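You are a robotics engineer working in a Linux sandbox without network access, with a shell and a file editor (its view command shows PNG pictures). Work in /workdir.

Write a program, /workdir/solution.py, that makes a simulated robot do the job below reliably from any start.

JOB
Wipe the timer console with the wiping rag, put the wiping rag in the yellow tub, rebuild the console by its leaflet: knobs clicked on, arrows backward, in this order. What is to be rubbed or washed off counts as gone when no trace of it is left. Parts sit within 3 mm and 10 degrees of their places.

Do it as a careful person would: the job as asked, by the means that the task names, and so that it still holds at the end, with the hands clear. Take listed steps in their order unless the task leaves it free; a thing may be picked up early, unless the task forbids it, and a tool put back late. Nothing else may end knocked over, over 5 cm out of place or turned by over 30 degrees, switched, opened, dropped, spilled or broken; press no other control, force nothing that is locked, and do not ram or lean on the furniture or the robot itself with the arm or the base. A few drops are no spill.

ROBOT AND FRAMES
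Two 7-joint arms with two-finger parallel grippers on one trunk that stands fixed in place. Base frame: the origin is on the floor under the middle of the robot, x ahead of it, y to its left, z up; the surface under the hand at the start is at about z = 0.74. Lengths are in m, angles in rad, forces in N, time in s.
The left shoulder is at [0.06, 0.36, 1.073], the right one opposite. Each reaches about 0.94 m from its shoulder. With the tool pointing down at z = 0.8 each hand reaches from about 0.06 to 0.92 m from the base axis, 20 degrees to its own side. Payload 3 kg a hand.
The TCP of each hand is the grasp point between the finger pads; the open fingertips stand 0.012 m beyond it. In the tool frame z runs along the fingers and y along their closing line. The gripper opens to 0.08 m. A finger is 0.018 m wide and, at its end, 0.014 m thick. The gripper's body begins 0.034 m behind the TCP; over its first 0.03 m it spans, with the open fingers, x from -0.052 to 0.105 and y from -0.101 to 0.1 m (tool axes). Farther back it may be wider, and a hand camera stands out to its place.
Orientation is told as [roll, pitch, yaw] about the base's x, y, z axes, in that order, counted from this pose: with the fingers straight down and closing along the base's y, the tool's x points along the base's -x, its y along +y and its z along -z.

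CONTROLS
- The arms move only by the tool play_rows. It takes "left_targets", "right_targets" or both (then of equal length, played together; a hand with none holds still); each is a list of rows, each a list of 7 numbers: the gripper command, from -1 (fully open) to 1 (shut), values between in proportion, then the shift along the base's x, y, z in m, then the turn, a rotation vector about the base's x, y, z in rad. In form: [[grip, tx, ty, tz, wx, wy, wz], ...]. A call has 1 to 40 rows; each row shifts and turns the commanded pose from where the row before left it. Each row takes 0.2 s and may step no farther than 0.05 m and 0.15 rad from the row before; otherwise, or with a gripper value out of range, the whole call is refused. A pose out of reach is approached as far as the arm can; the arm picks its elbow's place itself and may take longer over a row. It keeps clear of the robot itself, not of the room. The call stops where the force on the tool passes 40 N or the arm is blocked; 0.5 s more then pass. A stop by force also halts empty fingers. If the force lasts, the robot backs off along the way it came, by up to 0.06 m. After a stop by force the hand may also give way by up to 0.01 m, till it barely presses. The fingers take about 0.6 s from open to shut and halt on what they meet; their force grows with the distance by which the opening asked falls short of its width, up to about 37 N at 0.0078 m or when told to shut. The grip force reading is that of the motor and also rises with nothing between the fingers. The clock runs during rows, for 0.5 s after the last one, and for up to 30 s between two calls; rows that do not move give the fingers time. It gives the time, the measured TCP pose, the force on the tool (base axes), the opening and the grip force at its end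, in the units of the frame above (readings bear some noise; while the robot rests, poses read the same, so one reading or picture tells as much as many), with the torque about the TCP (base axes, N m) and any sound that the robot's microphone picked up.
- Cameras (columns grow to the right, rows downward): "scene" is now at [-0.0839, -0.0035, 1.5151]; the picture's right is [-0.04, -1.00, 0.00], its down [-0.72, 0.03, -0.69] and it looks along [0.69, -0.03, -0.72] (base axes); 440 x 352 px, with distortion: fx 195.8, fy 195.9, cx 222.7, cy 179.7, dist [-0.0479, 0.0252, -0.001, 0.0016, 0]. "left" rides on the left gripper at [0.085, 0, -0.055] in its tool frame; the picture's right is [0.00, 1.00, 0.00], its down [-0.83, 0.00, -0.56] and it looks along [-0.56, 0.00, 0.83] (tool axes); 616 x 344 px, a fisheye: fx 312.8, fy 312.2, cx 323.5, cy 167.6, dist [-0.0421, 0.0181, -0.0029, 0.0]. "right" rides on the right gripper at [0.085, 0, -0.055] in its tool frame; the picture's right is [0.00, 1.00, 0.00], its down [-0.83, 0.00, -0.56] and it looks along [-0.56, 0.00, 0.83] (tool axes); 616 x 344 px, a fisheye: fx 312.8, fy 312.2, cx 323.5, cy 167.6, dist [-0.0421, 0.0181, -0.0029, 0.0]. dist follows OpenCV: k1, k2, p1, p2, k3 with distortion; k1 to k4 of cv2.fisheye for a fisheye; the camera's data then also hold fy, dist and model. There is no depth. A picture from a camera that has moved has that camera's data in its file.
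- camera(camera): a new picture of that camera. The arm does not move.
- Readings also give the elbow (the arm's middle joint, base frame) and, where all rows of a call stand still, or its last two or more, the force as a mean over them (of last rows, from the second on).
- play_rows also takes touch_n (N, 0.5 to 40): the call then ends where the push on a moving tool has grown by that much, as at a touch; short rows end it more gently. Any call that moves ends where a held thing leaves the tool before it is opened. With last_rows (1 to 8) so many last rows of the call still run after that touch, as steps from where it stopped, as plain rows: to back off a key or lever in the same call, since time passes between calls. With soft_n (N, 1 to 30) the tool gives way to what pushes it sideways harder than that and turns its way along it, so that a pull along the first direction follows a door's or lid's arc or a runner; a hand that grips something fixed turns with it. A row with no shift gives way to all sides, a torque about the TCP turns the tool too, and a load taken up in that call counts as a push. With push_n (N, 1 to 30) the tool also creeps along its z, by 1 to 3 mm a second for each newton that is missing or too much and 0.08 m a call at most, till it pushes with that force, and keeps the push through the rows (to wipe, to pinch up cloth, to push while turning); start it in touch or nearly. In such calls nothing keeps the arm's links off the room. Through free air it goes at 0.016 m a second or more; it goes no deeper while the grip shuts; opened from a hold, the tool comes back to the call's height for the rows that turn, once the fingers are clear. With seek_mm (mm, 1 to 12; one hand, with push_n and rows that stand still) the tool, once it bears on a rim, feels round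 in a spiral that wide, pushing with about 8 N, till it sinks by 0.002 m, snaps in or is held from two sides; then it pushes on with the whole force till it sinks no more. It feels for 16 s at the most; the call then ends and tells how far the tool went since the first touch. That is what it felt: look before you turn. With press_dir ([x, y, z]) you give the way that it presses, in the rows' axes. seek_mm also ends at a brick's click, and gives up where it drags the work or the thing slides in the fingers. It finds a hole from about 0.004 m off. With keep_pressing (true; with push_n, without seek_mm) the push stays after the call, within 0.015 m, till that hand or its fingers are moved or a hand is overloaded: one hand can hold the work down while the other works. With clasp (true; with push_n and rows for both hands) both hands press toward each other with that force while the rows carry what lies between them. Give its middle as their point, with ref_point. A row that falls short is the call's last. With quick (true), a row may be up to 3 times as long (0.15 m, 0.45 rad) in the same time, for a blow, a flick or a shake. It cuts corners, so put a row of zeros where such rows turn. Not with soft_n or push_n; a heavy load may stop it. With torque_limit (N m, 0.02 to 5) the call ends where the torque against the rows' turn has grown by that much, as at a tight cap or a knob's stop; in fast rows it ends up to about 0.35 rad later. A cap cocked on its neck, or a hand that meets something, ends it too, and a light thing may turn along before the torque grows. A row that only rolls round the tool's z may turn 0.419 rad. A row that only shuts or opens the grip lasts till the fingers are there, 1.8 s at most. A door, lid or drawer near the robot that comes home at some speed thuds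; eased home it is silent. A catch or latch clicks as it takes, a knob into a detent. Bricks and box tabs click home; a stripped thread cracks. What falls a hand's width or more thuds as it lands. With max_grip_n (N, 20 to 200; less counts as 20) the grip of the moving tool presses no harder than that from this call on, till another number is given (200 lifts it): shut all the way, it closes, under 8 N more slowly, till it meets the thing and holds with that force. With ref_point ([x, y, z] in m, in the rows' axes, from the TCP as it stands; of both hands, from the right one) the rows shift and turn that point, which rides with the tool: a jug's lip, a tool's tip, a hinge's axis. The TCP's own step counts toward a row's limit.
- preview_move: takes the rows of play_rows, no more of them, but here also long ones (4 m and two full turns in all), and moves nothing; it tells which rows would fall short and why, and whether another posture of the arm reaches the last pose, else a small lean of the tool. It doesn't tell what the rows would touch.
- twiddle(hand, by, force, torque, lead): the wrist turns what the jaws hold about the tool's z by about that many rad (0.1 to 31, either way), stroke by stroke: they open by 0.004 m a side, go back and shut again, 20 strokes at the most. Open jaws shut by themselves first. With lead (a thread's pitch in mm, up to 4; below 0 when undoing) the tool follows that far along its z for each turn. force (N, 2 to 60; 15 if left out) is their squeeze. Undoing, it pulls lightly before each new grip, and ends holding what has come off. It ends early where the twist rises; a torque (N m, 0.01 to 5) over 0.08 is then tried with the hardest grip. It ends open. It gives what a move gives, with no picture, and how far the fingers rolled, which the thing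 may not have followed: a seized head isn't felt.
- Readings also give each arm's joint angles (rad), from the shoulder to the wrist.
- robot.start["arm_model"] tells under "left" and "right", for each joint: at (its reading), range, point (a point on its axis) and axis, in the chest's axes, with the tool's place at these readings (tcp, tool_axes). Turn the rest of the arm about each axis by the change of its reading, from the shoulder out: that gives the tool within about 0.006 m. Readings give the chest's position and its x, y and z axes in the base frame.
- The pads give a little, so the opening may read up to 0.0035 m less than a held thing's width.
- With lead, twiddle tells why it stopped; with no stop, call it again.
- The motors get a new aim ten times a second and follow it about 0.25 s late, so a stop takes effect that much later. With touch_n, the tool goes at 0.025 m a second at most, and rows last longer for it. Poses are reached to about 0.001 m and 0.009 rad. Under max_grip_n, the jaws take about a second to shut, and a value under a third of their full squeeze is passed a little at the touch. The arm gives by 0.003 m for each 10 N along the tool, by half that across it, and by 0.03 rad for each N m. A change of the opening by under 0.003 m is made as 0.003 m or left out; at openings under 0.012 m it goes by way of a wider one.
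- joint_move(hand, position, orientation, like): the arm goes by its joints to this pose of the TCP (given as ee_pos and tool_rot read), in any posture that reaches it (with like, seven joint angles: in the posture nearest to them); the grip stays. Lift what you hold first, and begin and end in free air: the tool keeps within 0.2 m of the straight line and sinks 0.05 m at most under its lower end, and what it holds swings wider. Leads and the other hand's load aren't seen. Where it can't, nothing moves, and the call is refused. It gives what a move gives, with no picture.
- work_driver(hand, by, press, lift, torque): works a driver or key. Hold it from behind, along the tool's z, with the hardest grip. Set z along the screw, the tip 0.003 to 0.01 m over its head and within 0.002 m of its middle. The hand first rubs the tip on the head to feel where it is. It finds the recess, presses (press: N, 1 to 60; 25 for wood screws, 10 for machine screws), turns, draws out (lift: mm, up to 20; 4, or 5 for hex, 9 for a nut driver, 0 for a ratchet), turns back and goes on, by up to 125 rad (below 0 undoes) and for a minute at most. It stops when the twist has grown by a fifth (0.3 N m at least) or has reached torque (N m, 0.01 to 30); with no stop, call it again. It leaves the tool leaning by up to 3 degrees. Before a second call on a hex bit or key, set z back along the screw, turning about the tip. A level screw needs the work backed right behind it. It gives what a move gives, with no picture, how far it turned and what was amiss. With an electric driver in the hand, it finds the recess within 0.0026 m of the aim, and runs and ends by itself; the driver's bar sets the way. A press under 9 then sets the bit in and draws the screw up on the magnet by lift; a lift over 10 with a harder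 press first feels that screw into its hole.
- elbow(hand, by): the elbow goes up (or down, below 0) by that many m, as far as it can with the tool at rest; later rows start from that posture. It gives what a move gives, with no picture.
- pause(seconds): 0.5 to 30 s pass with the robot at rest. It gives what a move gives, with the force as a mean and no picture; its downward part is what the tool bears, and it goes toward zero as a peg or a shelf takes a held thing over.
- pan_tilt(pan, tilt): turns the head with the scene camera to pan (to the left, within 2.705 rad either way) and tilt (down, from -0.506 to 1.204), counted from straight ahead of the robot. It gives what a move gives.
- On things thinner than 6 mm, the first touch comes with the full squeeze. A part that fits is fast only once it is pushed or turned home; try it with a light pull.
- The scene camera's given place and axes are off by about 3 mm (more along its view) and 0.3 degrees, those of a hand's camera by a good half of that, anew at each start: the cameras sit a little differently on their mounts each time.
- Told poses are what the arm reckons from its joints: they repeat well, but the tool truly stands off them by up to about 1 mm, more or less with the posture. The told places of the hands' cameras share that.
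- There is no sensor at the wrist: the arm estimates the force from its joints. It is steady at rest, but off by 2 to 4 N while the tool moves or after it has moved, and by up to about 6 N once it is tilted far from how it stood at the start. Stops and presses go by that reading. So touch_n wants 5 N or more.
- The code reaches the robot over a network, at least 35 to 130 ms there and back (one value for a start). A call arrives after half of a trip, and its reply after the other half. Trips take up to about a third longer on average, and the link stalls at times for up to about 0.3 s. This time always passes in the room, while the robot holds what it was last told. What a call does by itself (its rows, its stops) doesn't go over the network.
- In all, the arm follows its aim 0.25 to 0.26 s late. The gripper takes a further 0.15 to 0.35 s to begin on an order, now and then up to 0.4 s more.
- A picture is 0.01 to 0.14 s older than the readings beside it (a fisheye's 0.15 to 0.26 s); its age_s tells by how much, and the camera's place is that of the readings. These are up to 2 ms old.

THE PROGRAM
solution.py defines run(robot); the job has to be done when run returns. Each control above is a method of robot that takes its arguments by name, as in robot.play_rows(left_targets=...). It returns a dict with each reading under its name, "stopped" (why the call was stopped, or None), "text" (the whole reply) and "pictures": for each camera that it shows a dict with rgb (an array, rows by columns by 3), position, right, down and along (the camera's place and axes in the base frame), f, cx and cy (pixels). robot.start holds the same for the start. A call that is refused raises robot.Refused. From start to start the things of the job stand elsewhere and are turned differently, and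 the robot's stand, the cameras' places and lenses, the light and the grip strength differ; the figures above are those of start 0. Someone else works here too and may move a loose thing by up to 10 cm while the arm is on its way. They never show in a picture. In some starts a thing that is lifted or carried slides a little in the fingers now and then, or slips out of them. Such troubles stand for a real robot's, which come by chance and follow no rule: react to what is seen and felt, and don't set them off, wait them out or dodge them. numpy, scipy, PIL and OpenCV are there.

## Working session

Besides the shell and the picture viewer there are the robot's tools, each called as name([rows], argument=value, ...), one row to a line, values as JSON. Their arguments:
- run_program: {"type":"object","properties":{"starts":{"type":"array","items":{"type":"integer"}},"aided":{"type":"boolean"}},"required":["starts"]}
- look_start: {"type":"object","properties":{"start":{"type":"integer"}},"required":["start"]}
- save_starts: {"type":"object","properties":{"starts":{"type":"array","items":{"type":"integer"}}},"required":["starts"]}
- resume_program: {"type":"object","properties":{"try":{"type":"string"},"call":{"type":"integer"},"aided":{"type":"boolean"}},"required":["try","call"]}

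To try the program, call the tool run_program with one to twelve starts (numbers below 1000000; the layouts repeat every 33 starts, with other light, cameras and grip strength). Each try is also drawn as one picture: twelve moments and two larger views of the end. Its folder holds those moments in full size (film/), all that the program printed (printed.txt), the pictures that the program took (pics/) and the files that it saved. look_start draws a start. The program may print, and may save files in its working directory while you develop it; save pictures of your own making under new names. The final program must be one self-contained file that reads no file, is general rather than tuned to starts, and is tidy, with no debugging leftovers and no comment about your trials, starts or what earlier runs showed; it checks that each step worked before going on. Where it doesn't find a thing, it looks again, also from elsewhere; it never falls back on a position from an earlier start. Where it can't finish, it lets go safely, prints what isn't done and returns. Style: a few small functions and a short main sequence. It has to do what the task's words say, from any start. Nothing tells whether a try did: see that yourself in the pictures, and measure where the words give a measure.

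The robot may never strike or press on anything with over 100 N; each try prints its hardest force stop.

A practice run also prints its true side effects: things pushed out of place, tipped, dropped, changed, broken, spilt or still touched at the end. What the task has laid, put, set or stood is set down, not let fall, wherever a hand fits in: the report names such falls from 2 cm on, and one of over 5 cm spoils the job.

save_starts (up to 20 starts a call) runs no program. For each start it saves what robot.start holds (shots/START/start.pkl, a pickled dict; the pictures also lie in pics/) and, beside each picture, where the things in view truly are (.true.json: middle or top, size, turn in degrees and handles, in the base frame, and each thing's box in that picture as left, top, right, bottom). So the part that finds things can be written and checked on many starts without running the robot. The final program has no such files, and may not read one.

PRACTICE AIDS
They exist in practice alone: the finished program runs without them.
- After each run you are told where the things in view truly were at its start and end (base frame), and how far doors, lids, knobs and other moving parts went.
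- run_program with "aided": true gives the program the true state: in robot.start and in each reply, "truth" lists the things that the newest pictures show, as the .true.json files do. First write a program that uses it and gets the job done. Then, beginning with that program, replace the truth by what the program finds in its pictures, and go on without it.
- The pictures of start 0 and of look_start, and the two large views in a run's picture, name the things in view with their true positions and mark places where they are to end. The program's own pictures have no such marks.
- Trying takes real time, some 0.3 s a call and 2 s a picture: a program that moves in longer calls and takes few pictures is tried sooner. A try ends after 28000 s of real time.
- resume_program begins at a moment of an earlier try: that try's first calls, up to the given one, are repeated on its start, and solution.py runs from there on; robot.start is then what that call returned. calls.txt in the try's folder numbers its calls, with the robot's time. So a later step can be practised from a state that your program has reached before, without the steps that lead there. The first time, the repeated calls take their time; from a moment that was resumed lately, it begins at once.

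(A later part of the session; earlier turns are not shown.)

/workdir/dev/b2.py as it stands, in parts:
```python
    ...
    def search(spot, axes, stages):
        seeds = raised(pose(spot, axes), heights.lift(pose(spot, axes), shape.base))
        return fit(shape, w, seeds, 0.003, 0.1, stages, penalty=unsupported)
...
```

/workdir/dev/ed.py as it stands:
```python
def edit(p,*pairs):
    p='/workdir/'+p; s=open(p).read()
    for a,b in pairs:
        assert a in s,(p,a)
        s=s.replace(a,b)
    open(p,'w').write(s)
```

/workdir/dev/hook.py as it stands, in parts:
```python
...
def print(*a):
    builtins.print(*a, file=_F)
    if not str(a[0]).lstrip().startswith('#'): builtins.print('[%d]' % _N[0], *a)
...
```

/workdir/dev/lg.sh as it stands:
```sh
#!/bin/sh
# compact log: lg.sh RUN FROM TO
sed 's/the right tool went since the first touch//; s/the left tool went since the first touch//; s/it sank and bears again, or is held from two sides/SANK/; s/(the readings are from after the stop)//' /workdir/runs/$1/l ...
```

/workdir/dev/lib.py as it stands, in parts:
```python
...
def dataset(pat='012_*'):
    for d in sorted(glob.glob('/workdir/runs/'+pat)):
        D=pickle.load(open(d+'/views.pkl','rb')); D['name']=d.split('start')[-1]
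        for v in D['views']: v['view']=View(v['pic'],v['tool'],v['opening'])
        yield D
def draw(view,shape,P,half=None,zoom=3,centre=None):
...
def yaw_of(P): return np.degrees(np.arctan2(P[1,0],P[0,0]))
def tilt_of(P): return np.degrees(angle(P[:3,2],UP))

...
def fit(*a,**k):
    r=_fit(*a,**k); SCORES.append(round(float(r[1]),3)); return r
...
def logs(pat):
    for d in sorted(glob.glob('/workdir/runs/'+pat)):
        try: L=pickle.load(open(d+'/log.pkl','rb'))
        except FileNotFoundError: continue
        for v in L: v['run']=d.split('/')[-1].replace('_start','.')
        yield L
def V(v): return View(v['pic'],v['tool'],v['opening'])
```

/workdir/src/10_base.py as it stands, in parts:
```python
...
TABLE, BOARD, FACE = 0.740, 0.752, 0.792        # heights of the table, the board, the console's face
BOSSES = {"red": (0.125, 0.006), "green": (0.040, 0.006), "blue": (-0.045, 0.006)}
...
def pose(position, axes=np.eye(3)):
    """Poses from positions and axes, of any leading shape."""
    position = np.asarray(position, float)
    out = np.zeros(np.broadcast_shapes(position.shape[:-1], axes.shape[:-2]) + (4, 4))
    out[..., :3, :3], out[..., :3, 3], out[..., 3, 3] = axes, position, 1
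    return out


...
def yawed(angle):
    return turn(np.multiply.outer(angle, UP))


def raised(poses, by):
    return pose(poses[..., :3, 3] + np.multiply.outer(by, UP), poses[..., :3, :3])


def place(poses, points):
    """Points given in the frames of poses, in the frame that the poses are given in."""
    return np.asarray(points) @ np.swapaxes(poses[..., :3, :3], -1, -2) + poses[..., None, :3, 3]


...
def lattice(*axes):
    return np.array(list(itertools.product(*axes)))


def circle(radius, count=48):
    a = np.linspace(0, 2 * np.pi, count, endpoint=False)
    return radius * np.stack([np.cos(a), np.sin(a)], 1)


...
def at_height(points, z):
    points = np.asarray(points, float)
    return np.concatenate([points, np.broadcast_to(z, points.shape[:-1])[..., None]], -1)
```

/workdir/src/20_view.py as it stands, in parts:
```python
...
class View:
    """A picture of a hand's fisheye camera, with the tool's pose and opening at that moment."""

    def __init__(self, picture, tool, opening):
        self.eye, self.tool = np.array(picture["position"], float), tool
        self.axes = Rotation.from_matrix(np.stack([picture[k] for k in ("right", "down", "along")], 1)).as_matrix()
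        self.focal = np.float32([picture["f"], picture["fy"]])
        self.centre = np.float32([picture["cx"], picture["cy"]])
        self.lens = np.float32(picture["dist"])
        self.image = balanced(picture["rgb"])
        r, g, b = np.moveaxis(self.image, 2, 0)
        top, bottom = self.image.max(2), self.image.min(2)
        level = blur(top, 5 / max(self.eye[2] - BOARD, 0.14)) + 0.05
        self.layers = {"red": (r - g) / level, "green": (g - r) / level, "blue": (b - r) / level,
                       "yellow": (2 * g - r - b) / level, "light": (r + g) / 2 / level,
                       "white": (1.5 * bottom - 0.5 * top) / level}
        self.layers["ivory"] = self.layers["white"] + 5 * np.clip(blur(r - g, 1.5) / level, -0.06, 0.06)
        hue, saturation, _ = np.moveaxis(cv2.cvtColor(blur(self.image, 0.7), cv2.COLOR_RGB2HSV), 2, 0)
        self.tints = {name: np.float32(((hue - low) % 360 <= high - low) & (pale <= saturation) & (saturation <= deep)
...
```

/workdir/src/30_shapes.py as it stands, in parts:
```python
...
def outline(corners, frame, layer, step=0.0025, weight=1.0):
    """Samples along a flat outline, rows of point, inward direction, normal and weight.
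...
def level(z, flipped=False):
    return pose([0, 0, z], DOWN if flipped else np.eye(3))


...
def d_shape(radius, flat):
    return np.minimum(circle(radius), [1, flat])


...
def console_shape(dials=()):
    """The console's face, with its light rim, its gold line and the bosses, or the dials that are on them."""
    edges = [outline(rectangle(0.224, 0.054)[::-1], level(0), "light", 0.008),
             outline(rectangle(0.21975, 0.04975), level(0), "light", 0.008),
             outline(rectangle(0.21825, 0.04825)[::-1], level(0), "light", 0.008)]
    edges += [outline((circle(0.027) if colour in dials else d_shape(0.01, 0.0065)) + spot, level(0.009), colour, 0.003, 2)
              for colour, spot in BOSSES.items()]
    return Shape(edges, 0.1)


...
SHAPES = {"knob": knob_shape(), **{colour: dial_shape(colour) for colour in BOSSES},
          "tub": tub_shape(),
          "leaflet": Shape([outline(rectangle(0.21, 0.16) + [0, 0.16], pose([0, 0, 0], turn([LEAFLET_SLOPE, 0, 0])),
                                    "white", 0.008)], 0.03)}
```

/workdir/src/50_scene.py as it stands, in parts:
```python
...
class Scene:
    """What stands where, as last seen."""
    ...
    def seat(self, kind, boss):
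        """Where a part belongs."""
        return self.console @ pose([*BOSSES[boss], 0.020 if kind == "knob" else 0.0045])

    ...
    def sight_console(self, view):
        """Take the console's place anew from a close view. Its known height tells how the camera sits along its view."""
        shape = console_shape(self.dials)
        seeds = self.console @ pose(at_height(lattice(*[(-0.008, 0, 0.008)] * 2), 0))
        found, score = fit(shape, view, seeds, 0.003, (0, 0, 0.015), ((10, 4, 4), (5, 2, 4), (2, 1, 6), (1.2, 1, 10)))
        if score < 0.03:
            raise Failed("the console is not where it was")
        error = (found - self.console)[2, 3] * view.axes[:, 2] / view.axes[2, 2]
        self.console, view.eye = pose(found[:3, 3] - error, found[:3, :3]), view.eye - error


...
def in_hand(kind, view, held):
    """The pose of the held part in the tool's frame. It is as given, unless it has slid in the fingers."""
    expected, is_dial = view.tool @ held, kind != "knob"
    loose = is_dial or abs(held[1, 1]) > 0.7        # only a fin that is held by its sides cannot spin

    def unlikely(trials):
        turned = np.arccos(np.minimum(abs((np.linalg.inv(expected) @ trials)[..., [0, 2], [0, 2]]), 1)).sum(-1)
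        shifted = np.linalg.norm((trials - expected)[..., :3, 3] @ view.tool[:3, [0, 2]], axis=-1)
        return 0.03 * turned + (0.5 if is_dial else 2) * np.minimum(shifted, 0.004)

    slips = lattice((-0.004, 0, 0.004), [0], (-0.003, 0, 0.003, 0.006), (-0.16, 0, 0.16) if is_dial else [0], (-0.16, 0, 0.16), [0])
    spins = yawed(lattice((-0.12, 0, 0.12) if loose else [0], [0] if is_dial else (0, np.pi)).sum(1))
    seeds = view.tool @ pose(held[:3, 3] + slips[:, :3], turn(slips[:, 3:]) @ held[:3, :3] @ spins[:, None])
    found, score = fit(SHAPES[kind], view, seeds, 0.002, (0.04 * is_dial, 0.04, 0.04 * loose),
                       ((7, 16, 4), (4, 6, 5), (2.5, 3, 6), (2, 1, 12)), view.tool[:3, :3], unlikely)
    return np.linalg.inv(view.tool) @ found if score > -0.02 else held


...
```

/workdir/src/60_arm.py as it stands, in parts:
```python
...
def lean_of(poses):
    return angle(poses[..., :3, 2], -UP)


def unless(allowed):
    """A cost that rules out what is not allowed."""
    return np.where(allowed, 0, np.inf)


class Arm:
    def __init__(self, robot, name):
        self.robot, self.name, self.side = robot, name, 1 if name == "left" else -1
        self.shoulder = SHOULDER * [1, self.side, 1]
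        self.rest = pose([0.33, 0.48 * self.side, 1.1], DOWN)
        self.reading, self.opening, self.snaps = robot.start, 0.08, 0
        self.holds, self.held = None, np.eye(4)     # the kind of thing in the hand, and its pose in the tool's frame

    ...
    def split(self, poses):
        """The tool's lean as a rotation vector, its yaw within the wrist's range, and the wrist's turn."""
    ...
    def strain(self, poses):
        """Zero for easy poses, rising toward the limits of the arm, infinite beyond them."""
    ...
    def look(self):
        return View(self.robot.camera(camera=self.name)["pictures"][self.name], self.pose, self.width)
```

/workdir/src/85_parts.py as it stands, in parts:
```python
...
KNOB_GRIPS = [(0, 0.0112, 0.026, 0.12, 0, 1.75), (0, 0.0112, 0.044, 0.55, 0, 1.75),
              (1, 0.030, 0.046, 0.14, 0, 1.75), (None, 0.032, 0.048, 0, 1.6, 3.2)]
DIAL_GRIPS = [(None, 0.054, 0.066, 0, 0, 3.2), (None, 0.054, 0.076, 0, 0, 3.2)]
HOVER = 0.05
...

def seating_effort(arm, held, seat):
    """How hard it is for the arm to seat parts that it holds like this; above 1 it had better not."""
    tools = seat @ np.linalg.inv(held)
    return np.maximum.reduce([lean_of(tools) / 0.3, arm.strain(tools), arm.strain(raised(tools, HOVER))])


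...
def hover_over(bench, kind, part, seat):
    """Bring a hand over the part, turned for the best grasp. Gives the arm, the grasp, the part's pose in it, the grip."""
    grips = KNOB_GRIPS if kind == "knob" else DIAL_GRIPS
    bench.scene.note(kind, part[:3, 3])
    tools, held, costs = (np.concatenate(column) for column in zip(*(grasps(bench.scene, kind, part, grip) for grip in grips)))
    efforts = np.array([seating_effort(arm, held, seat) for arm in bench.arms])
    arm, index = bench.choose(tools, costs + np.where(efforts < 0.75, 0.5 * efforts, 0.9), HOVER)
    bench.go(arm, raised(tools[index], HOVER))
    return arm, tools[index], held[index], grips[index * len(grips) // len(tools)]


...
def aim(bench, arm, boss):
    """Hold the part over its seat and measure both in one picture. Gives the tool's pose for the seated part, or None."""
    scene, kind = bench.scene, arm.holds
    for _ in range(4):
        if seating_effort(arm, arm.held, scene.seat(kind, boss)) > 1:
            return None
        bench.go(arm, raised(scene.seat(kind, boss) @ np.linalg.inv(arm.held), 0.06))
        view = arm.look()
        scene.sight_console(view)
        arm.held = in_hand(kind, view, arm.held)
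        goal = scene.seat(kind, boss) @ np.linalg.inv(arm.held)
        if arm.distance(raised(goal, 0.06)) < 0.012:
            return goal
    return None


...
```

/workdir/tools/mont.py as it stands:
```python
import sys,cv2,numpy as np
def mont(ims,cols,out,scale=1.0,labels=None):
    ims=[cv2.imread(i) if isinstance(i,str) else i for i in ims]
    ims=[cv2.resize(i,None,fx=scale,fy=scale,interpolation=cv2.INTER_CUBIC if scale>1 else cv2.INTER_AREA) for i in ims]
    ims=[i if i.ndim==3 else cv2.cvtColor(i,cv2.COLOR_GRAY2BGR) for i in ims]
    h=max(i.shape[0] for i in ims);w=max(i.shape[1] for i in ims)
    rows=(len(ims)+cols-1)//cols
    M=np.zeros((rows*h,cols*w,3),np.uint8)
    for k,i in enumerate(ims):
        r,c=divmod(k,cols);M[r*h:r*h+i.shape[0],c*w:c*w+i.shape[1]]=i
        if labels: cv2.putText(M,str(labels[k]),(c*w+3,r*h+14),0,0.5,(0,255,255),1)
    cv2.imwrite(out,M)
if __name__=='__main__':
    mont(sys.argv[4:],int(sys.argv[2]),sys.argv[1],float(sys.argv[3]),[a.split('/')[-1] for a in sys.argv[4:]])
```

```bash
cd /workdir/dev && cat > b8.py <<'EOF'
# aim views: errors of the console, of the part in the hand, and of one against the other
from lib import *
np.set_printoptions(suppress=True,linewidth=170)
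if len(sys.argv)>2: exec(open(sys.argv[2]).read())
rng=np.random.default_rng(1); E={'knob':[],'dial':[]}; t0=time.time()
for L in logs(sys.argv[1]):
    for v in L:
        if 'inhand' not in v or not v['truth']: continue
        c=[t for t in v['truth'] if t['name']=='timer console']; k=v['holds']
        ts=[t for t in v['truth'] if t['name']==('timer knob' if k=='knob' else k+' dial') and 'centre' in t]
        if not c or not ts: continue
        c=c[0]; w=V(v); S=Scene(); S.dials=v['dials']; S.knobs=v['knobs']
        S.console=v['console'].copy(); S.console[:3,3]=[*(c['centre'][:2]+rng.normal(0,.003,2)),FACE]
        if 'AIM' in globals(): h=AIM(S,k,w,v['held'])
        else:
            S.sight_console(w); h=in_hand(k,w,v['held'])
        C=S.console; sc=SCORES[-2:]; h=w.tool@h
        t=min(ts,key=lambda t:np.linalg.norm(t['centre']-h[:3,3]))
        if np.linalg.norm(t['centre']-h[:3,3])>0.03: continue
        b=min(BOSSES,key=lambda b:np.linalg.norm(S.seat(k,b)[:2,3]-h[:2,3]))
        ct=pose([*c['centre'][:2],FACE],yawed(np.radians(c['yaw']) if abs(c['yaw']-round(c['yaw']))>0 else np.radians(yaw_of(C))))
        ce=(C[:3,3]-ct[:3,3])*1000; he=(h[:3,3]-t['centre'])*1000; rel=he-ce
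        row=[*rel,(yaw_of(h)-t['yaw']+180)%360-180,tilt_of(h)-t['tilt'],*ce[:2],*np.multiply(sc,100)]
        E['knob' if k=='knob' else 'dial'].append(row)
        if np.hypot(*rel[:2])>2.2 or abs(rel[2])>3.5: print(v['run'],v['n'],k,b,np.round(row,1))
for k,e in E.items():
    e=np.array(e); r=np.hypot(e[:,0],e[:,1]); print(k,len(e),'mean',np.round(e.mean(0),1),'sd',np.round(e.std(0),1),'xy pct',np.round(np.percentile(r,[50,90,97,100]),1))
print('time',round(time.time()-t0))
EOF
python3 b8.py '02[36]_*'
```

```text
023.104 74 red red [-0.6 -5.7  0.  -0.2  0.4  0.1  4.5 14.8  9.5]
023.107 170 knob red [ 2.9  1.   1.6  0.1  1.1  1.8 -1.8 45.2  5.4]
023.107 240 knob blue [-1.9 -1.2  1.6  0.1 -1.8 -2.5  3.7 38.2  8.5]
023.111 70 red red [-0.7  3.6  0.  -0.1  1.1  1.5 -4.5 19.3  9.7]
026.117 91 green green [-3.2 -2.8  8.5  1.2  0.3  2.5 -4.7 13.1  9.7]
026.117 132 knob red [ 0.3  2.2 -0.3  0.2  0.4 -0.  -2.3 22.6 10. ]
026.123 137 knob red [  4.6   1.3 -12.1  -0.1   0.1   0.1  -0.7  42.2   4.2]
026.125 74 red red [ 2.2 -0.5  0.5  0.4  1.2 -0.7  0.8 36.2 13.8]
026.126 77 red red [ 1.4 -0.1  9.2 -0.2  1.   1.5 -4.8 17.4 13.3]
026.126 79 red red [ 0.6  0.5  7.4 -1.3 -1.4  1.9 -4.4 17.8 13. ]
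026.126 86 red red [-0.4  1.2  7.9  0.3 -0.4  2.9 -5.  18.6 12.8]
026.126 93 red red [ 0.2  0.5  7.2  0.  -1.8  2.1 -4.3 17.9 12.9]
026.126 118 red red [ 0.3  3.9 -0.6  0.6  0.8 -0.6 -3.  17.1 12.4]
026.129 76 red red [-0.5  2.7  0.1 -1.  -0.8 -0.9 -2.7 24.7 12.7]
026.129 120 blue blue [-0.2 -2.3 -0.9  0.8  0.5 -0.5  2.5 18.  11.1]
knob 69 mean [-0.1  0.2  0.2  0.3  0.3  0.1 -0.3 39.5  8.3] sd [1.  0.8 1.6 1.2 1.6 1.3 1.4 6.4 1.4] xy pct [0.9 1.7 2.3 4.8]
dial 74 mean [-0.1 -0.2  0.7  0.1  0.3  0.2 -0.6 27.2 11.1] sd [0.9 1.2 2.1 0.6 0.7 1.3 1.9 9.  3. ] xy pct [0.9 2.1 3.8 5.7]
time 50
```

```bash
cd /workdir/dev && cat > /tmp/s.py <<'EOF'
import sys; sys.path.insert(0,'/workdir/dev')
from lib import *
want=[('023.104',74),('023.111',70),('026.117',91),('026.123',137)]
ims=[];lab=[]
for L in logs('02[36]_*'):
    for v in L:
        if (v['run'],v['n']) in want:
            w=V(v); ims.append(draw(w,[console_shape(v['dials']),SHAPES[v['holds']]],[v['console'],v['tool']@v['inhand']],None,2)); lab.append(f"{v['run']} #{v['n']}")
mont(ims,2,'/workdir/v/p.png',0.7,lab)
EOF
python3 /tmp/s.py; cd ..; dev/lg.sh 026_start117 86 104; dev/lg.sh 026_start123 132 150
```

```text
 #88 t163 r {'touch_n': 8} [0.7319, -0.0184, 0.7658] F [0.3, -0.8, -0.8] w 0.0757 
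#89 GRIP right green [0.7317, -0.0182, 0.7659] yaw 75 pitch -0 roll -0 w 0.0528 slant -0
#91 console [0.197] [0.59, -0.301, 0.792] yaw -90 tilt 0 | err [0.1, -0.7, 0.0] yaw -0 truetilt 0
#91 in_hand green [0.098] moved [0.7, -0.1, 0.5] [0.597, -0.342, 0.855] yaw -90 tilt 0 | err [-0.0, -2.0, 0.5] yaw 1 truetilt 0
#91 aim green [0.5961, -0.34, 0.806] yaw 82 pitch 0 roll -0
 #93 t170 r {'touch_n': 7} [0.5963, -0.3396, 0.8134] F [-1.5, -0.6, 0.1] w 0.0528 TOUCH
 #94 t172 r {'push_n': 9} [0.5971, -0.3403, 0.8057] F [-3.3, -1.9, 10.0] w 0.0528 
#98 console [0.315] [0.591, -0.301, 0.792] yaw -90 tilt 0 | err [-0.3, -1.9, 0.0] yaw 0 truetilt 0
#98 seated green green True [0.315, 0.16] [0.597, -0.341, 0.796] yaw -90 tilt 0 | err [-0.3, -1.9, 0.5] yaw 0 truetilt 0
#101 locate blue [0.196] [0.768, -0.149, 0.756] yaw 150 tilt 0 | err [-0.6, -0.4, 0.5] yaw 0 truetilt 0
#104 locate blue [0.196, 0.197] [0.766, -0.15, 0.756] yaw 150 tilt 0 | err [-2.9, -1.0, 0.5] yaw -0 truetilt 0
Done.
calls 183 pictures 38 lowest elbow 1.1421 cpu 27
 #134 t238 r {'touch_n': 8} [0.692, -0.3766, 0.7721] F [0.4, -1.0, 0.1] w 0.044 
#135 GRIP right knob [0.6925, -0.3765, 0.7742] yaw 149 pitch -0 roll 10 w 0.0115 slant 3
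#137 console [0.422] [0.59, -0.201, 0.792] yaw -90 tilt 0 | err [0.1, -0.7, 0.0] yaw 0 truetilt 0
#137 in_hand knob [0.062] moved [-3.5, -0.2, -1.5] [0.6, -0.327, 0.872] yaw -90 tilt 2 | err [0.1, 0.6, 0.3] yaw -0 truetilt 2
#137 aim red [0.5923, -0.3254, 0.8202] yaw 0 pitch 1 roll 0
 #139 t249 r {'touch_n': 7} [0.592, -0.3253, 0.8224] F [-1.4, 0.4, -0.2] w 0.0115 TOUCH
 #140 t252 r {'touch_n': 20} [0.5924, -0.325, 0.8223] F [-1.3, -0.5, 3.3] w 0.0115 TOUCH
 #141 t256 r {'touch_n': 32} [0.5922, -0.3249, 0.8212] F [-1.6, -1.7, 3.7] w 0.0115 TOUCH heard: snap
#145 console [0.379] [0.591, -0.2, 0.792] yaw -90 tilt 0 | err [-0.4, -0.5, 0.0] yaw 0 truetilt 0
#145 seated knob red True [0.379, 0.162] [0.597, -0.325, 0.812] yaw -90 tilt 0 | err [0.1, -0.5, -0.0] yaw 0 truetilt 0
#148 locate knob [0.125] [0.789, -0.343, 0.758] yaw -93 tilt 30 | err [1.3, -0.4, 0.6] yaw 1 truetilt 29
Done.
calls 205 pictures 42 lowest elbow 1.0759 cpu 31
```

View /workdir/v/p.png

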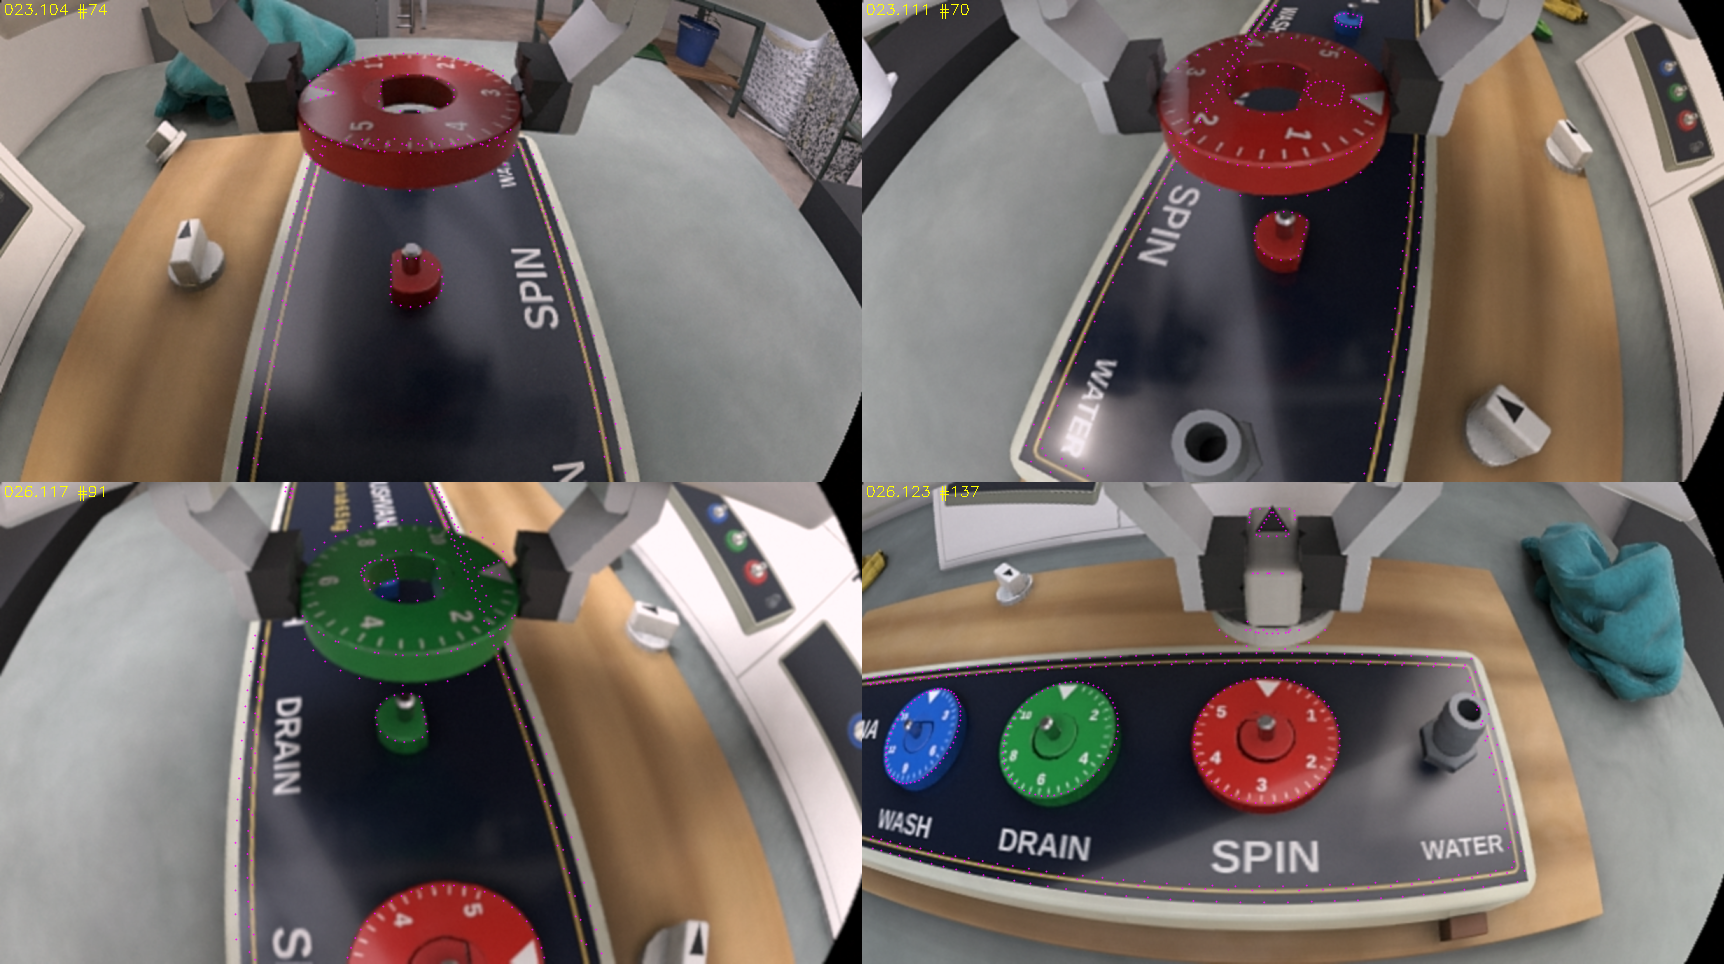

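```bash
cd /workdir/dev && cat > /tmp/s.py <<'EOF'
import sys; sys.path.insert(0,'/workdir/dev')
from lib import *
np.set_printoptions(suppress=True,linewidth=170)
want=[('026.126',77),('026.126',79),('026.117',91),('026.123',137)]
for L in logs('026_*'):
    for v in L:
        if (v['run'],v['n']) in want:
            w=V(v); k=v['holds']
            t=min([t for t in v['truth'] if t['name']==('timer knob' if k=='knob' else k+' dial')],key=lambda t:np.linalg.norm(t['centre']-v['tool'][:3,3]))
            P=pose(t['centre'],yawed(np.radians(t['yaw'])))
            f,s=fit(SHAPES[k],w,P,0.0007,0.02,((2,1,12),))
            print(v['run'],v['n'],'truth score',round(s,3),np.round((f-P)[:3,3]*1000,1), 'held',np.round(v['held'][:3,3]*1000,1))
            for i in range(6):
                h=w.tool@in_hand(k,w,v['held']); print('   ',SCORES[-1],np.round((h-P)[:3,3]*1000,1))
EOF
python3 /tmp/s.py; cd ..;  grep -h "in_hand" runs/0[12][0-9]_*/log.txt | python3 -c "
import sys,re,numpy as np
np.set_printoptions(suppress=True,linewidth=170)
for l in sys.stdin:
    m=re.search(r'moved \[(.*?)\].*err \[(.*?)\]',l)
    if m:
        a=np.array([float(x) for x in m.group(1).split(',')]); e=np.array([float(x) for x in m.group(2).split(',')])
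        if np.linalg.norm(a)>4: print(l[:170].strip())
"
```

```text
026.117 91 truth score 0.099 [ 0.1 -0.8 -1.5] held [0. 0. 9.]
    0.097 [ 0.2 -0.7 -1.6]
    0.097 [ 0.2 -0.7 -1.6]
    0.097 [ 0.1 -0.6 -1.6]
    0.097 [ 0.2 -0.7 -1.6]
    0.097 [ 0.1 -0.6 -1.6]
    0.097 [ 0.2 -0.7 -1.6]
026.123 137 truth score 0.072 [-1.   0.8  2.5] held [-0.4 -0.1  9.7]
    0.042 [ 3.1  0.6 -9.6]
    0.042 [ 3.2  0.6 -9.6]
    0.062 [-1.1  0.6  2.7]
    0.062 [-1.1  0.6  2.7]
    0.042 [ 3.2  0.6 -9.6]
    0.042 [ 3.2  0.6 -9.6]
026.126 77 truth score 0.136 [-0.1  0.3  0.1] held [-0.  0.  9.]
    0.134 [-0.1  0.3  0.2]
    0.134 [-0.1  0.3  0.1]
    0.134 [-0.1  0.3  0.1]
    0.134 [-0.1  0.4  0.1]
    0.134 [-0.1  0.3  0.2]
    0.134 [-0.1  0.3  0.2]
026.126 79 truth score 0.132 [-0.5  0.7 -0.1] held [ 6.1 -0.3  0.3]
    0.128 [-0.5  0.7 -0. ]
    0.129 [-0.6  0.9 -0.3]
    0.129 [-0.6  0.9 -0.2]
    0.129 [-0.6  0.9 -0.3]
    0.129 [-0.5  0.7 -0.1]
    0.128 [-0.5  0.7 -0. ]
#75 in_hand blue [0.098] moved [-2.5, -0.7, 4.8] [0.527, -0.226, 0.853] yaw 112 tilt 1 | err [-1.8, 0.5, -3.6] yaw 0 truetilt 1
#95 in_hand knob [0.053] moved [-4.6, -0.4, 4.2] [0.461, -0.071, 0.866] yaw 112 tilt 0 | err [-3.9, -1.4, -4.6] yaw -1 truetilt 0
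#136 in_hand knob [0.082] moved [-2.7, -0.7, 3.1] [0.469, -0.07, 0.869] yaw 112 tilt 0 | err [2.4, -0.1, -3.3] yaw 0 truetilt 0
#145 in_hand knob [0.059] moved [-2.6, -1.2, 4.3] [0.645, -0.322, 0.869] yaw -90 tilt 1 | err [-2.2, 1.0, -1.7] yaw 0 truetilt 0
#167 in_hand knob [0.044] moved [-2.5, -0.6, 3.1] [0.646, -0.238, 0.872] yaw -90 tilt 0 | err [-0.0, -2.4, -1.0] yaw -1 truetilt 1
#225 in_hand knob [0.059] moved [-0.6, -1.1, 4.7] [0.646, -0.153, 0.868] yaw -90 tilt 0 | err [-2.3, 1.0, -1.0] yaw -0 truetilt 2
#50 in_hand green [0.018] moved [-3.8, -1.0, 4.1] [0.594, -0.243, 0.854] yaw -106 tilt 3 | err [-3.2, -8.4, -9.4] yaw -17 truetilt 10
#89 in_hand green [0.008] moved [-4.5, -0.2, 5.9] [0.473, -0.059, 0.845] yaw 124 tilt 4 | err [3.1, -4.9, -5.2] yaw 1 truetilt 4
#126 in_hand blue [0.114] moved [-2.8, -1.0, 4.6] [0.517, -0.124, 0.847] yaw 124 tilt 5 | err [-0.6, 2.7, -4.6] yaw -0 truetilt 4
#170 in_hand knob [0.065] moved [-8.7, 0.9, 4.3] [0.454, -0.065, 0.861] yaw 122 tilt 4 | err [-5.1, -4.5, -5.2] yaw 0 truetilt 5
#66 in_hand red [0.14] moved [6.7, 1.1, -7.0] [0.601, -0.426, 0.868] yaw -90 tilt 1 | err [5.1, -1.3, 7.2] yaw -0 truetilt 2
#106 in_hand blue [0.121] moved [1.9, 0.7, -3.5] [0.594, -0.254, 0.864] yaw -90 tilt 1 | err [-1.0, 1.9, 3.5] yaw -0 truetilt 2
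#146 in_hand knob [0.081] moved [4.2, 0.9, -5.3] [0.601, -0.424, 0.88] yaw -90 tilt 0 | err [3.0, -1.2, 5.8] yaw 1 truetilt 2
#367 in_hand knob [0.06] moved [13.3, 1.2, -4.6] [0.585, -0.152, 0.876] yaw -90 tilt 0 | err [-10.5, 1.0, 8.7] yaw -0 truetilt 2
#111 in_hand green [0.095] moved [4.0, -1.8, -6.9] [0.646, -0.297, 0.863] yaw -88 tilt 0 | err [1.3, -7.3, 7.3] yaw 2 truetilt 1
#118 in_hand green [0.1] moved [-4.1, -0.0, 6.9] [0.652, -0.291, 0.85] yaw -90 tilt 1 | err [1.6, -2.9, -0.1] yaw 1 truetilt 1
#59 in_hand knob [0.015] moved [11.3, -3.8, 6.8] [0.446, -0.087, 0.862] yaw -6 tilt 3 | err [-2.5, 13.6, -2.5] yaw 1 truetilt 6
#314 in_hand knob [0.016] moved [1.5, 1.0, 15.2] [0.454, 0.049, 0.866] yaw 10 tilt 5 | err [-1.3, 6.8, -5.8] yaw 0 truetilt 14
#316 in_hand knob [0.087] moved [-17.5, -1.7, 12.4] [0.472, -0.006, 0.869] yaw 15 tilt 7 | err [1.7, -12.9, -15.9] yaw 2 truetilt 20
#367 in_hand knob [0.005] moved [0.1, 6.2, 0.5] [0.456, -0.304, 0.87] yaw 9 tilt 3 | err [5.2, 3.3, 3.4] yaw 0 truetilt 6
#215 in_hand knob [0.092] moved [-3.7, -1.5, 6.6] [0.598, -0.252, 0.865] yaw -90 tilt 0 | err [0.4, -0.0, 1.0] yaw 0 truetilt 0
#116 in_hand blue [0.122] moved [2.3, 0.2, 4.1] [0.644, -0.157, 0.853] yaw -90 tilt 2 | err [-2.4, -1.4, 1.7] yaw -0 truetilt 1
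#232 in_hand knob [0.063] moved [0.1, -0.3, 6.1] [0.647, -0.154, 0.865] yaw -90 tilt 3 | err [-0.0, 0.2, -0.6] yaw -0 truetilt 0
#77 in_hand red [0.133] moved [6.1, -0.3, -8.7] [0.7, -0.331, 0.865] yaw -91 tilt 2 | err [2.9, -4.9, 9.1] yaw -0 truetilt 1
```

```bash
cd /workdir && cp -r src /tmp/src_before_ctx && python3 - <<'EOF'
import sys; sys.path.insert(0,'dev')
from ed import edit
edit('src/30_shapes.py',
("""    edges += [outline((circle(0.027) if colour in dials else d_shape(0.01, 0.0065)) + spot, level(0.009), colour, 0.003, 2)
              for colour, spot in BOSSES.items()]
""","""    for colour, spot in BOSSES.items():
        rim = spot + (circle(0.027) if colour in dials else d_shape(0.01, 0.0065))
        top, foot = (outline(rim, level(z), colour, 0.003 if colour in dials else 0.0015, 2) for z in (0.009, 0))
        foot[1][:, 6:9] = -foot[1][:, 3:6]          # a foot is seen only from outside
        edges += [top, foot]
"""))
edit('src/50_scene.py',
("""    loose = is_dial or abs(held[1, 1]) > 0.7        # only a fin that is held by its sides cannot spin
""",""),
("return 0.03 * turned + (0.5 if is_dial else 2) * np.minimum(shifted, 0.004)","return 0.03 * turned + (0.5 if is_dial else 2) * np.minimum(shifted, 0.004) + 2 * np.maximum(shifted - 0.006, 0)"),
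("""    spins = yawed(lattice((-0.12, 0, 0.12) if loose else [0], [0] if is_dial else (0, np.pi)).sum(1))
""","""    spins = yawed(np.array((-0.12, 0, 0.12) if is_dial else (0, np.pi)))
"""),
("""    found, score = fit(SHAPES[kind], view, seeds, 0.002, (0.04 * is_dial, 0.04, 0.04 * loose),
                       ((7, 16, 4), (4, 6, 5), (2.5, 3, 6), (2, 1, 12)), view.tool[:3, :3], unlikely)
""","""    stages = ((7, 16, 4), (4, 6, 5), (2.5, 3, 6), (2, 1, 12))
    found, score = max((fit(SHAPES[kind], view, starts, 0.002, (0.04 * is_dial, 0.04, 0.04 * is_dial), stages[first:],
                            view.tool[:3, :3], unlikely) for starts, first in ((seeds, 0), (expected, 1))),
                       key=lambda result: result[1])
"""))
edit('src/85_parts.py',
("""def seating_effort(arm, held, seat):
    \"\"\"How hard it is for the arm to seat parts that it holds like this; above 1 it had better not.\"\"\"
    tools = seat @ np.linalg.inv(held)
    return np.maximum.reduce([lean_of(tools) / 0.3, arm.strain(tools), arm.strain(raised(tools, HOVER))])
""","""def seating_effort(arm, kind, held, seat):
    \"\"\"How hard it is for the arm to seat parts that it holds like this; above 1 it had better not.\"\"\"
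    tools = seat @ np.linalg.inv(held)
    is_squared = (kind != "knob") | (abs(held[..., 1, 0]) > 0.7)        # a fin that is held by its ends can spin
    return np.maximum.reduce([lean_of(tools) / 0.3, arm.strain(tools), arm.strain(raised(tools, HOVER)), unless(is_squared)])
"""),
("seating_effort(arm, held, seat) for arm","seating_effort(arm, kind, held, seat) for arm"),
("seating_effort(arm, arm.held, scene.seat(kind, boss))","seating_effort(arm, kind, arm.held, scene.seat(kind, boss))"),
("(1, 0.030, 0.046, 0.14, 0, 1.75)","(1, 0.030, 0.046, 0.2, 0, 1.75)"))
EOF
cd dev; sed -i 's/sc=SCORES\[-2:\]/sc=[SCORES[-3],max(SCORES[-2:])]/' b8.py; (python3 b8.py '02[36]_*' > /tmp/a.txt &  python3 b8.py '01[67]_*' > /tmp/b.txt; wait); cat /tmp/a.txt /tmp/b.txt
```

```text
023.107 170 knob red [ 3.2  1.   1.6  0.1  1.4  1.8 -1.7 34.8  5.4]
026.126 77 red red [ 1.1  0.5  7.8  1.6  1.   1.3 -4.5 13.  12.9]
026.129 120 blue blue [-0.2 -2.3 -0.9  0.7  0.5 -0.5  2.4 14.8 11.1]
knob 69 mean [-0.2  0.2  0.4  0.2  0.3  0.1 -0.2 30.6  8.2] sd [0.8 0.8 0.7 1.7 1.5 1.3 1.3 5.2 1.2] xy pct [0.9 1.6 2.1 3.3]
dial 74 mean [-0.  -0.3  0.3  0.1  0.4  0.  -0.2 22.8 11.1] sd [0.8 0.7 1.1 0.6 0.7 1.2 1.4 7.3 3. ] xy pct [0.8 1.6 2.  2.3]
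time 58
016.87 172 knob green [-2.6 -2.  -1.4 -0.  -0.1  0.3 -0.  32.3  7.4]
016.91 159 knob red [-2.4  1.2  0.9  0.1  0.7  0.2 -0.6 34.   8. ]
017.100 369 knob blue [-11.7   0.    7.7  -0.1  -1.9   2.4   1.9  33.8   5.9]
017.100 376 knob blue [-11.2  -0.2   7.6  -0.   -0.8   2.4   1.7  34.3   5.8]
017.100 383 knob blue [-13.   -0.2   7.2   0.5  -1.7   2.7   1.4  32.4   5.5]
017.102 212 knob blue [ 1.8  1.5  1.2 -0.3  3.5  3.6 -2.3 22.6  6. ]
017.107 276 knob red [ 2.5  1.3  0.3  0.4 -0.6 -0.  -2.8 34.5  7.3]
knob 45 mean [-1.1 -0.   0.9  0.   0.3  1.   0.3 32.   8.1] sd [3.1 0.9 1.9 0.4 1.5 2.  1.4 3.  1.3] xy pct [ 1.1  2.8 11.5 13. ]
dial 37 mean [-0.1 -0.1  0.   0.1  0.4  0.1 -0.6 22.4 11. ] sd [0.7 0.5 0.7 0.7 0.7 1.9 1.6 7.  3. ] xy pct [0.7 1.3 1.5 1.6]
time 35
```

```bash
cd /workdir/dev && cat > b9.py <<'EOF'
from lib import *
np.set_printoptions(suppress=True,linewidth=190)
rng=np.random.default_rng(1)
for L in logs(sys.argv[1]):
    o=[]
    for v in L:
        if 'console' not in v: continue
        w=V(v); S=Scene(); S.dials=v['dials']; S.knobs=v['knobs']; e0=w.eye.copy()
        S.console=v['console'].copy(); S.console[:2,3]+=rng.normal(0,.002,2)
        try: S.sight_console(w)
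        except Failed: o.append('X'); continue
        o.append('%s%.0f'%(v['hand'][0],(w.eye-e0)@w.axes[:,2]*1000)+('*' if v['holds'] else ''))
    print(L[0]['run'],' '.join(o))
EOF
(python3 b9.py '026_*' > /tmp/a.txt &  python3 b9.py '023_*' > /tmp/b.txt; wait); cat /tmp/a.txt /tmp/b.txt
```

```text
026.114 r6 r6* r6 r5* r5 r5* r5 r5* r6 r5* r5 r5* r5
026.115 r-1 r-2* r-2 r-2* r-2 r-4* r-3 r-1* r-2 r-2* r-2 r-3* r-3
026.117 r-3 r-3* r-3 r-12* r-3 r-3* r-3 r-3* r-2 r-3* r-3 r-3* r-3
026.118 r5 r4 r5* r4 l1* l0 l0* l0 r5* r5 r4* r4 r4* r4* r4
026.119 r-1 r-1* r-1 r-2* r-2 l-1* l-0 r-0* r-1 r-1* r-2 r-1* r-1
026.121 r0 r0* r-0 r-1* r-0 r-1* r-0 r0* r-0 r-0* r-0 r-1* r-0
026.122 r3 r2* r2 r2* r2 r3* r2 r2* r3 r2* r2 r2* r2
026.123 r3 r3 r2* r2 l0* l1* l-0 l-0* l0 r3* r2 r3* r3 r2* r2
026.125 r3 r4 r3* r2 r2* r3 r2* r3 r4* r3 r3* r2 r3* r2* r3
026.126 r-0 r-11* r-0* r-9* r-8* r0* r1* r-1* r-0 r-1* r-1 r-1* r-1 r-0* r-0 r-1* r-1 r-0* r-1
026.129 r0 r1* r0 r-0* r-0 r1* r0 r1* r0 r0* r-0 r-1* r-0
026.130 l2 l-0 l0 r-2* r-3 r-2* r-2 r-2* r-1* r-1 r-1* r-1 r-2* r-2 r-2* r-2
023.104 r-1 r-0* r-0 r-1* r-1 r-1* r-1 r-1* r-1 r-1* r-1 r-1* r-1
023.105 r-3 r-4* r-4 r-4* r-4 r-4* r-4 r-3* r-3 r-4* r-4 r-4* r-4
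023.106 r1 r0* r-0 l2* l1 l1* l1 r-1* r-0 r-1* r-1 r1* r0
023.107 r3 r1 r1* r2 l-2* l-3 r1* r1 r2* r2 r1* r2 r1* r1* r1
023.110 r-1 r-1* r-1 r-1* r-1 r-1* r-2 r-1* r-1 r-1* r-1 r-1* r-1
023.111 r4 r4* r3 r3* r3 r3* r3 r3* r3 r3* r3 r3* r3
023.112 r2 r3* r3 r3* r3 r3* r3 r4* r3 r4* r3 r3* r3
023.113 r1 r0* r-0 r-1* r0 r0* r0 r1* r1 r0* r0 r1* r0
023.128 r3 r3* r3 r3* r3 r3* r2 r3* r3 r3* r3 r3* r3
023.131 r1 r-0 r-0* r0 l-0* l0 r-0* r-0 r-0* r-0 r-0* r-0 r0* r0
```

```bash
cd /workdir && python3 - <<'EOF'
import sys; sys.path.insert(0,'dev')
from ed import edit
edit('src/20_view.py',
('''    """A picture of a hand's fisheye camera, with the tool's pose and opening at that moment."""

    def __init__(self, picture, tool, opening):
        self.eye, self.tool = np.array(picture["position"], float), tool
        self.axes = Rotation.from_matrix(np.stack([picture[k] for k in ("right", "down", "along")], 1)).as_matrix()
''','''    """A picture of a hand's fisheye camera, with the tool's pose and opening at that moment.

    offsets is the camera's growing list of measurements of how far along its view it sits off its given place.
    """

    def __init__(self, picture, tool, opening, offsets):
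        self.axes = Rotation.from_matrix(np.stack([picture[k] for k in ("right", "down", "along")], 1)).as_matrix()
        self.tool, self.offsets, self.offset = tool, offsets, np.median(offsets or [0])
        self.eye = picture["position"] + self.offset * self.axes[:, 2]
'''))
edit('src/50_scene.py',
('''        shape = console_shape(self.dials)
        seeds = self.console @ pose(at_height(lattice(*[(-0.008, 0, 0.008)] * 2), 0))
        found, score = fit(shape, view, seeds, 0.003, (0, 0, 0.015), ((10, 4, 4), (5, 2, 4), (2, 1, 6), (1.2, 1, 10)))
''','''        shape, slack = console_shape(self.dials), 0.0015 if view.offsets else 0.006
        seeds = self.console @ pose(at_height(lattice(*[(-0.008, 0, 0.008)] * 2), 0))
        found, score = fit(shape, view, seeds, 0.003, (0, 0, 0.015), ((10, 4, 4), (5, 2, 4), (2, 1, 6), (1.2, 1, 10)),
                           penalty=lambda trials: 6 * np.maximum(abs(trials - self.console)[..., 2, 3] - slack, 0))
'''),
('''        error = (found - self.console)[2, 3] * view.axes[:, 2] / view.axes[2, 2]
        self.console, view.eye = pose(found[:3, 3] - error, found[:3, :3]), view.eye - error
''','''        along = (self.console - found)[2, 3] / view.axes[2, 2]
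        view.offsets.append(view.offset + along)
        self.console, view.eye = pose(found[:3, 3] + along * view.axes[:, 2], found[:3, :3]), view.eye + along * view.axes[:, 2]
'''))
edit('src/60_arm.py',
('''        self.reading, self.opening, self.snaps = robot.start, 0.08, 0
''','''        self.reading, self.opening, self.snaps, self.offsets = robot.start, 0.08, 0, []
'''),
("self.pose, self.width)\n","self.pose, self.width, self.offsets)\n"))
edit('dev/lib.py',("def V(v): return View(v['pic'],v['tool'],v['opening'])","def V(v,o=None): return View(v['pic'],v['tool'],v['opening'],[] if o is None else o)"),
("View(v['pic'],v['tool'],v['opening'])\n        yield","View(v['pic'],v['tool'],v['opening'],[])\n        yield"))
edit('dev/b8.py',("""    for v in L:
        if 'inhand' not in v or not v['truth']: continue
""","""    O={'left':[],'right':[]}
    for v in L:
        if 'console' in v and 'inhand' not in v and len(O[v['hand']])<1:
            S=Scene(); S.dials=v['dials']; S.console=v['console'].copy(); S.sight_console(V(v,O[v['hand']]))
        if 'inhand' not in v or not v['truth']: continue
"""),("w=V(v);","w=V(v,O[v['hand']]);"))
EOF
cd dev; (python3 b8.py '02[36]_*' > /tmp/a.txt &  python3 b8.py '01[67]_*' > /tmp/b.txt; wait); cat /tmp/a.txt /tmp/b.txt
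```

```text
023.107 170 knob red [ 3.1  1.   1.6  0.1  1.2  1.8 -1.7 34.8  5.5]
023.107 240 knob blue [-1.9 -1.1  1.6  0.1 -1.8 -2.5  3.5 29.2  8.4]
026.129 120 blue blue [-0.2 -2.3 -0.9  1.5  0.6 -0.5  2.3 14.9 11.1]
knob 69 mean [-0.2  0.2  0.4  0.2  0.3  0.1 -0.2 30.6  8.3] sd [0.8 0.8 0.7 1.7 1.6 1.3 1.3 5.2 1.2] xy pct [0.9 1.6 2.1 3.3]
dial 74 mean [-0.  -0.3  0.2  0.1  0.3 -0.  -0.2 22.9 11.1] sd [0.8 0.7 0.6 0.6 0.7 1.2 1.4 7.2 3. ] xy pct [0.8 1.7 2.1 2.3]
time 57
016.87 69 red red [ 7.2  4.3 -0.7 -0.6 -1.4 -8.  -4.   6.3 11.7]
016.87 172 knob green [-2.6 -2.  -1.4 -0.  -0.1  0.3 -0.  32.3  7.5]
016.91 159 knob red [-2.4  1.2  0.9  0.1  0.6  0.2 -0.6 34.   8.1]
017.100 369 knob blue [-11.7   0.    7.7  -0.1  -1.9   2.4   1.9  33.8   6.3]
017.100 376 knob blue [-11.1  -0.2   7.5  -0.   -1.    2.3   1.7  34.3   6.1]
017.100 383 knob blue [-13.   -0.2   7.2   0.5  -1.7   2.7   1.5  32.4   5.6]
017.102 212 knob blue [ 1.8  1.4  1.2 -0.3  3.4  3.6 -2.2 22.6  5.9]
017.107 276 knob red [ 2.5  1.4  0.2  0.4 -0.6  0.  -2.8 34.5  7.3]
knob 45 mean [-1.2 -0.   0.9  0.   0.1  1.   0.2 31.9  8.2] sd [3.  0.9 1.9 0.4 1.6 2.  1.4 3.1 1.3] xy pct [ 1.1  2.8 11.5 13. ]
dial 37 mean [ 0.1  0.  -0.1  0.1  0.4 -0.1 -0.7 22.1 11.1] sd [1.4 0.8 0.5 0.7 0.7 2.3 1.7 7.3 3. ] xy pct [0.7 1.2 1.6 8.4]
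time 33
```

```bash
cd /workdir/dev && cat > b10.py <<'EOF'
from lib import *
np.set_printoptions(suppress=True,linewidth=190)
rng=np.random.default_rng(2)
VAR={'now':[((10, 4, 4), (5, 2, 4), (2, 1, 6), (1.2, 1, 10))],
     'mid':[((5, 9, 4), (2.5, 4, 5), (1.2, 1, 10))],
     'keep':[((10, 9, 2), (5, 6, 4), (2, 3, 6), (1.2, 1, 10))]}
bad={k:[] for k in VAR}; n=0; T={k:0 for k in VAR}
for L in logs(sys.argv[1]):
    O={'left':[],'right':[]}
    for v in L:
        if 'console' not in v: continue
        if not O[v['hand']] or not v['holds'] and len(O[v['hand']])<2:
            S=Scene(); S.dials=v['dials']; S.console=v['console'].copy(); S.sight_console(V(v,O[v['hand']]))
        if v['holds'] not in BOSSES: continue
        c=[t for t in v['truth'] if t['name']=='timer console'][0]; w=V(v,O[v['hand']]); shape=console_shape(v['dials'])
        for r in range(3):
            C=v['console'].copy(); C[:2,3]=c['centre'][:2]+rng.normal(0,.004,2); C=C@pose([0,0,0],yawed(rng.normal(0,.008)))
            seeds = C @ pose(at_height(lattice(*[(-0.008, 0, 0.008)] * 2), 0)); R={}
            for k,st in VAR.items():
                t0=time.time()
                R[k]=max((fit(shape,w,seeds,0.003,(0,0,0.015),s,penalty=lambda t:6*np.maximum(abs(t-C)[...,2,3]-0.0015,0)) for s in st),key=lambda r:r[1]); T[k]+=time.time()-t0
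            best=max(R.values(),key=lambda r:r[1]); n+=1
            for k,(f,s) in R.items():
                d=np.linalg.norm((f-best[0])[:3,3])*1000
                if d>1.5: bad[k].append((v['run'],v['n'],round(d,1),round(s,3),round(best[1],3)))
for k in bad: print(k,len(bad[k]),'of',n,round(T[k]/n,2),[tuple(map(lambda x:x if isinstance(x,(str,int)) else float(x),b)) for b in bad[k]])
EOF
(python3 b10.py '02[36]_*' > /tmp/a.txt &  python3 b10.py '01[67]_*' > /tmp/b.txt; wait); cat /tmp/a.txt /tmp/b.txt
```

```text
now 0 of 222 0.13 []
mid 0 of 222 0.14 []
keep 0 of 222 0.16 []
now 0 of 111 0.13 []
mid 0 of 111 0.14 []
keep 0 of 111 0.16 []
```

```bash
cd /workdir/dev && cat > /tmp/s.py <<'EOF'
import sys; sys.path.insert(0,'/workdir/dev')
from lib import *
np.set_printoptions(suppress=True,linewidth=170)
for L in logs('016_start87'):
    O={'left':[],'right':[]}
    for v in L[:40]:
        if 'console' not in v: continue
        S=Scene(); S.dials=v['dials']; S.console=v['console'].copy(); S.sight_console(V(v,O[v['hand']]))
        c=[t for t in v['truth'] if t['name']=='timer console'][0]
        print(v['n'],v['hand'],v['holds'],np.round(v['console'][:3,3],4),round(tilt_of(v['console']),1),c['centre'],c['tilt'],np.round(np.array(O[v['hand']])*1000,1),SCORES[-1])
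EOF
python3 /tmp/s.py
```

```text
31 right None [ 0.4981 -0.084   0.7872] 3.8 [0.497, -0.083, 0.784] 4 [1.5] 0.26
34 right None [ 0.4972 -0.0828  0.7872] 3.8 [0.497, -0.083, 0.784] 4 [1.5 0.7] 0.354
69 right red [ 0.4933 -0.0852  0.7866] 3.9 [0.497, -0.083, 0.784] 4 [1.5 0.7 2.5] 0.153
75 right None [ 0.4975 -0.0837  0.7866] 3.9 [0.496, -0.083, 0.784] 4 [1.5 0.7 2.5 2.5] 0.2
89 left green [ 0.4983 -0.0876  0.7866] 3.9 [0.496, -0.083, 0.784] 4 [7.9] 0.123
95 left None [ 0.4978 -0.0865  0.7866] 3.9 [0.496, -0.083, 0.784] 4 [7.9 7.3] 0.177
126 left blue [ 0.4969 -0.0834  0.7866] 3.9 [0.496, -0.083, 0.784] 4 [7.9 7.3 6.4] 0.133
134 left None [ 0.4912 -0.0863  0.7866] 3.9 [0.493, -0.089, 0.784] 3 [7.9 7.3 6.4 6.1] 0.24
148 right knob [ 0.4903 -0.0902  0.7866] 3.9 [0.493, -0.089, 0.784] 3 [1.5 0.7 2.5 2.5 2.6] 0.291
157 right None [ 0.489  -0.09    0.7866] 3.9 [0.492, -0.088, 0.784] 3 [1.5 0.7 2.5 2.5 2.6 2.8] 0.255
170 right knob [ 0.4884 -0.091   0.7866] 3.9 [0.492, -0.088, 0.784] 3 [1.5 0.7 2.5 2.5 2.6 2.8 3.6] 0.309
172 right knob [ 0.4892 -0.0903  0.7866] 3.9 [0.492, -0.088, 0.784] 3 [1.5 0.7 2.5 2.5 2.6 2.8 3.6 3. ] 0.323
181 right None [ 0.488  -0.0904  0.7866] 3.9 [0.491, -0.089, 0.784] 3 [1.5 0.7 2.5 2.5 2.6 2.8 3.6 3.  2.7] 0.3
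194 right knob [ 0.4887 -0.0899  0.7866] 3.9 [0.491, -0.089, 0.784] 3 [1.5 0.7 2.5 2.5 2.6 2.8 3.6 3.  2.7 2.5] 0.35
```

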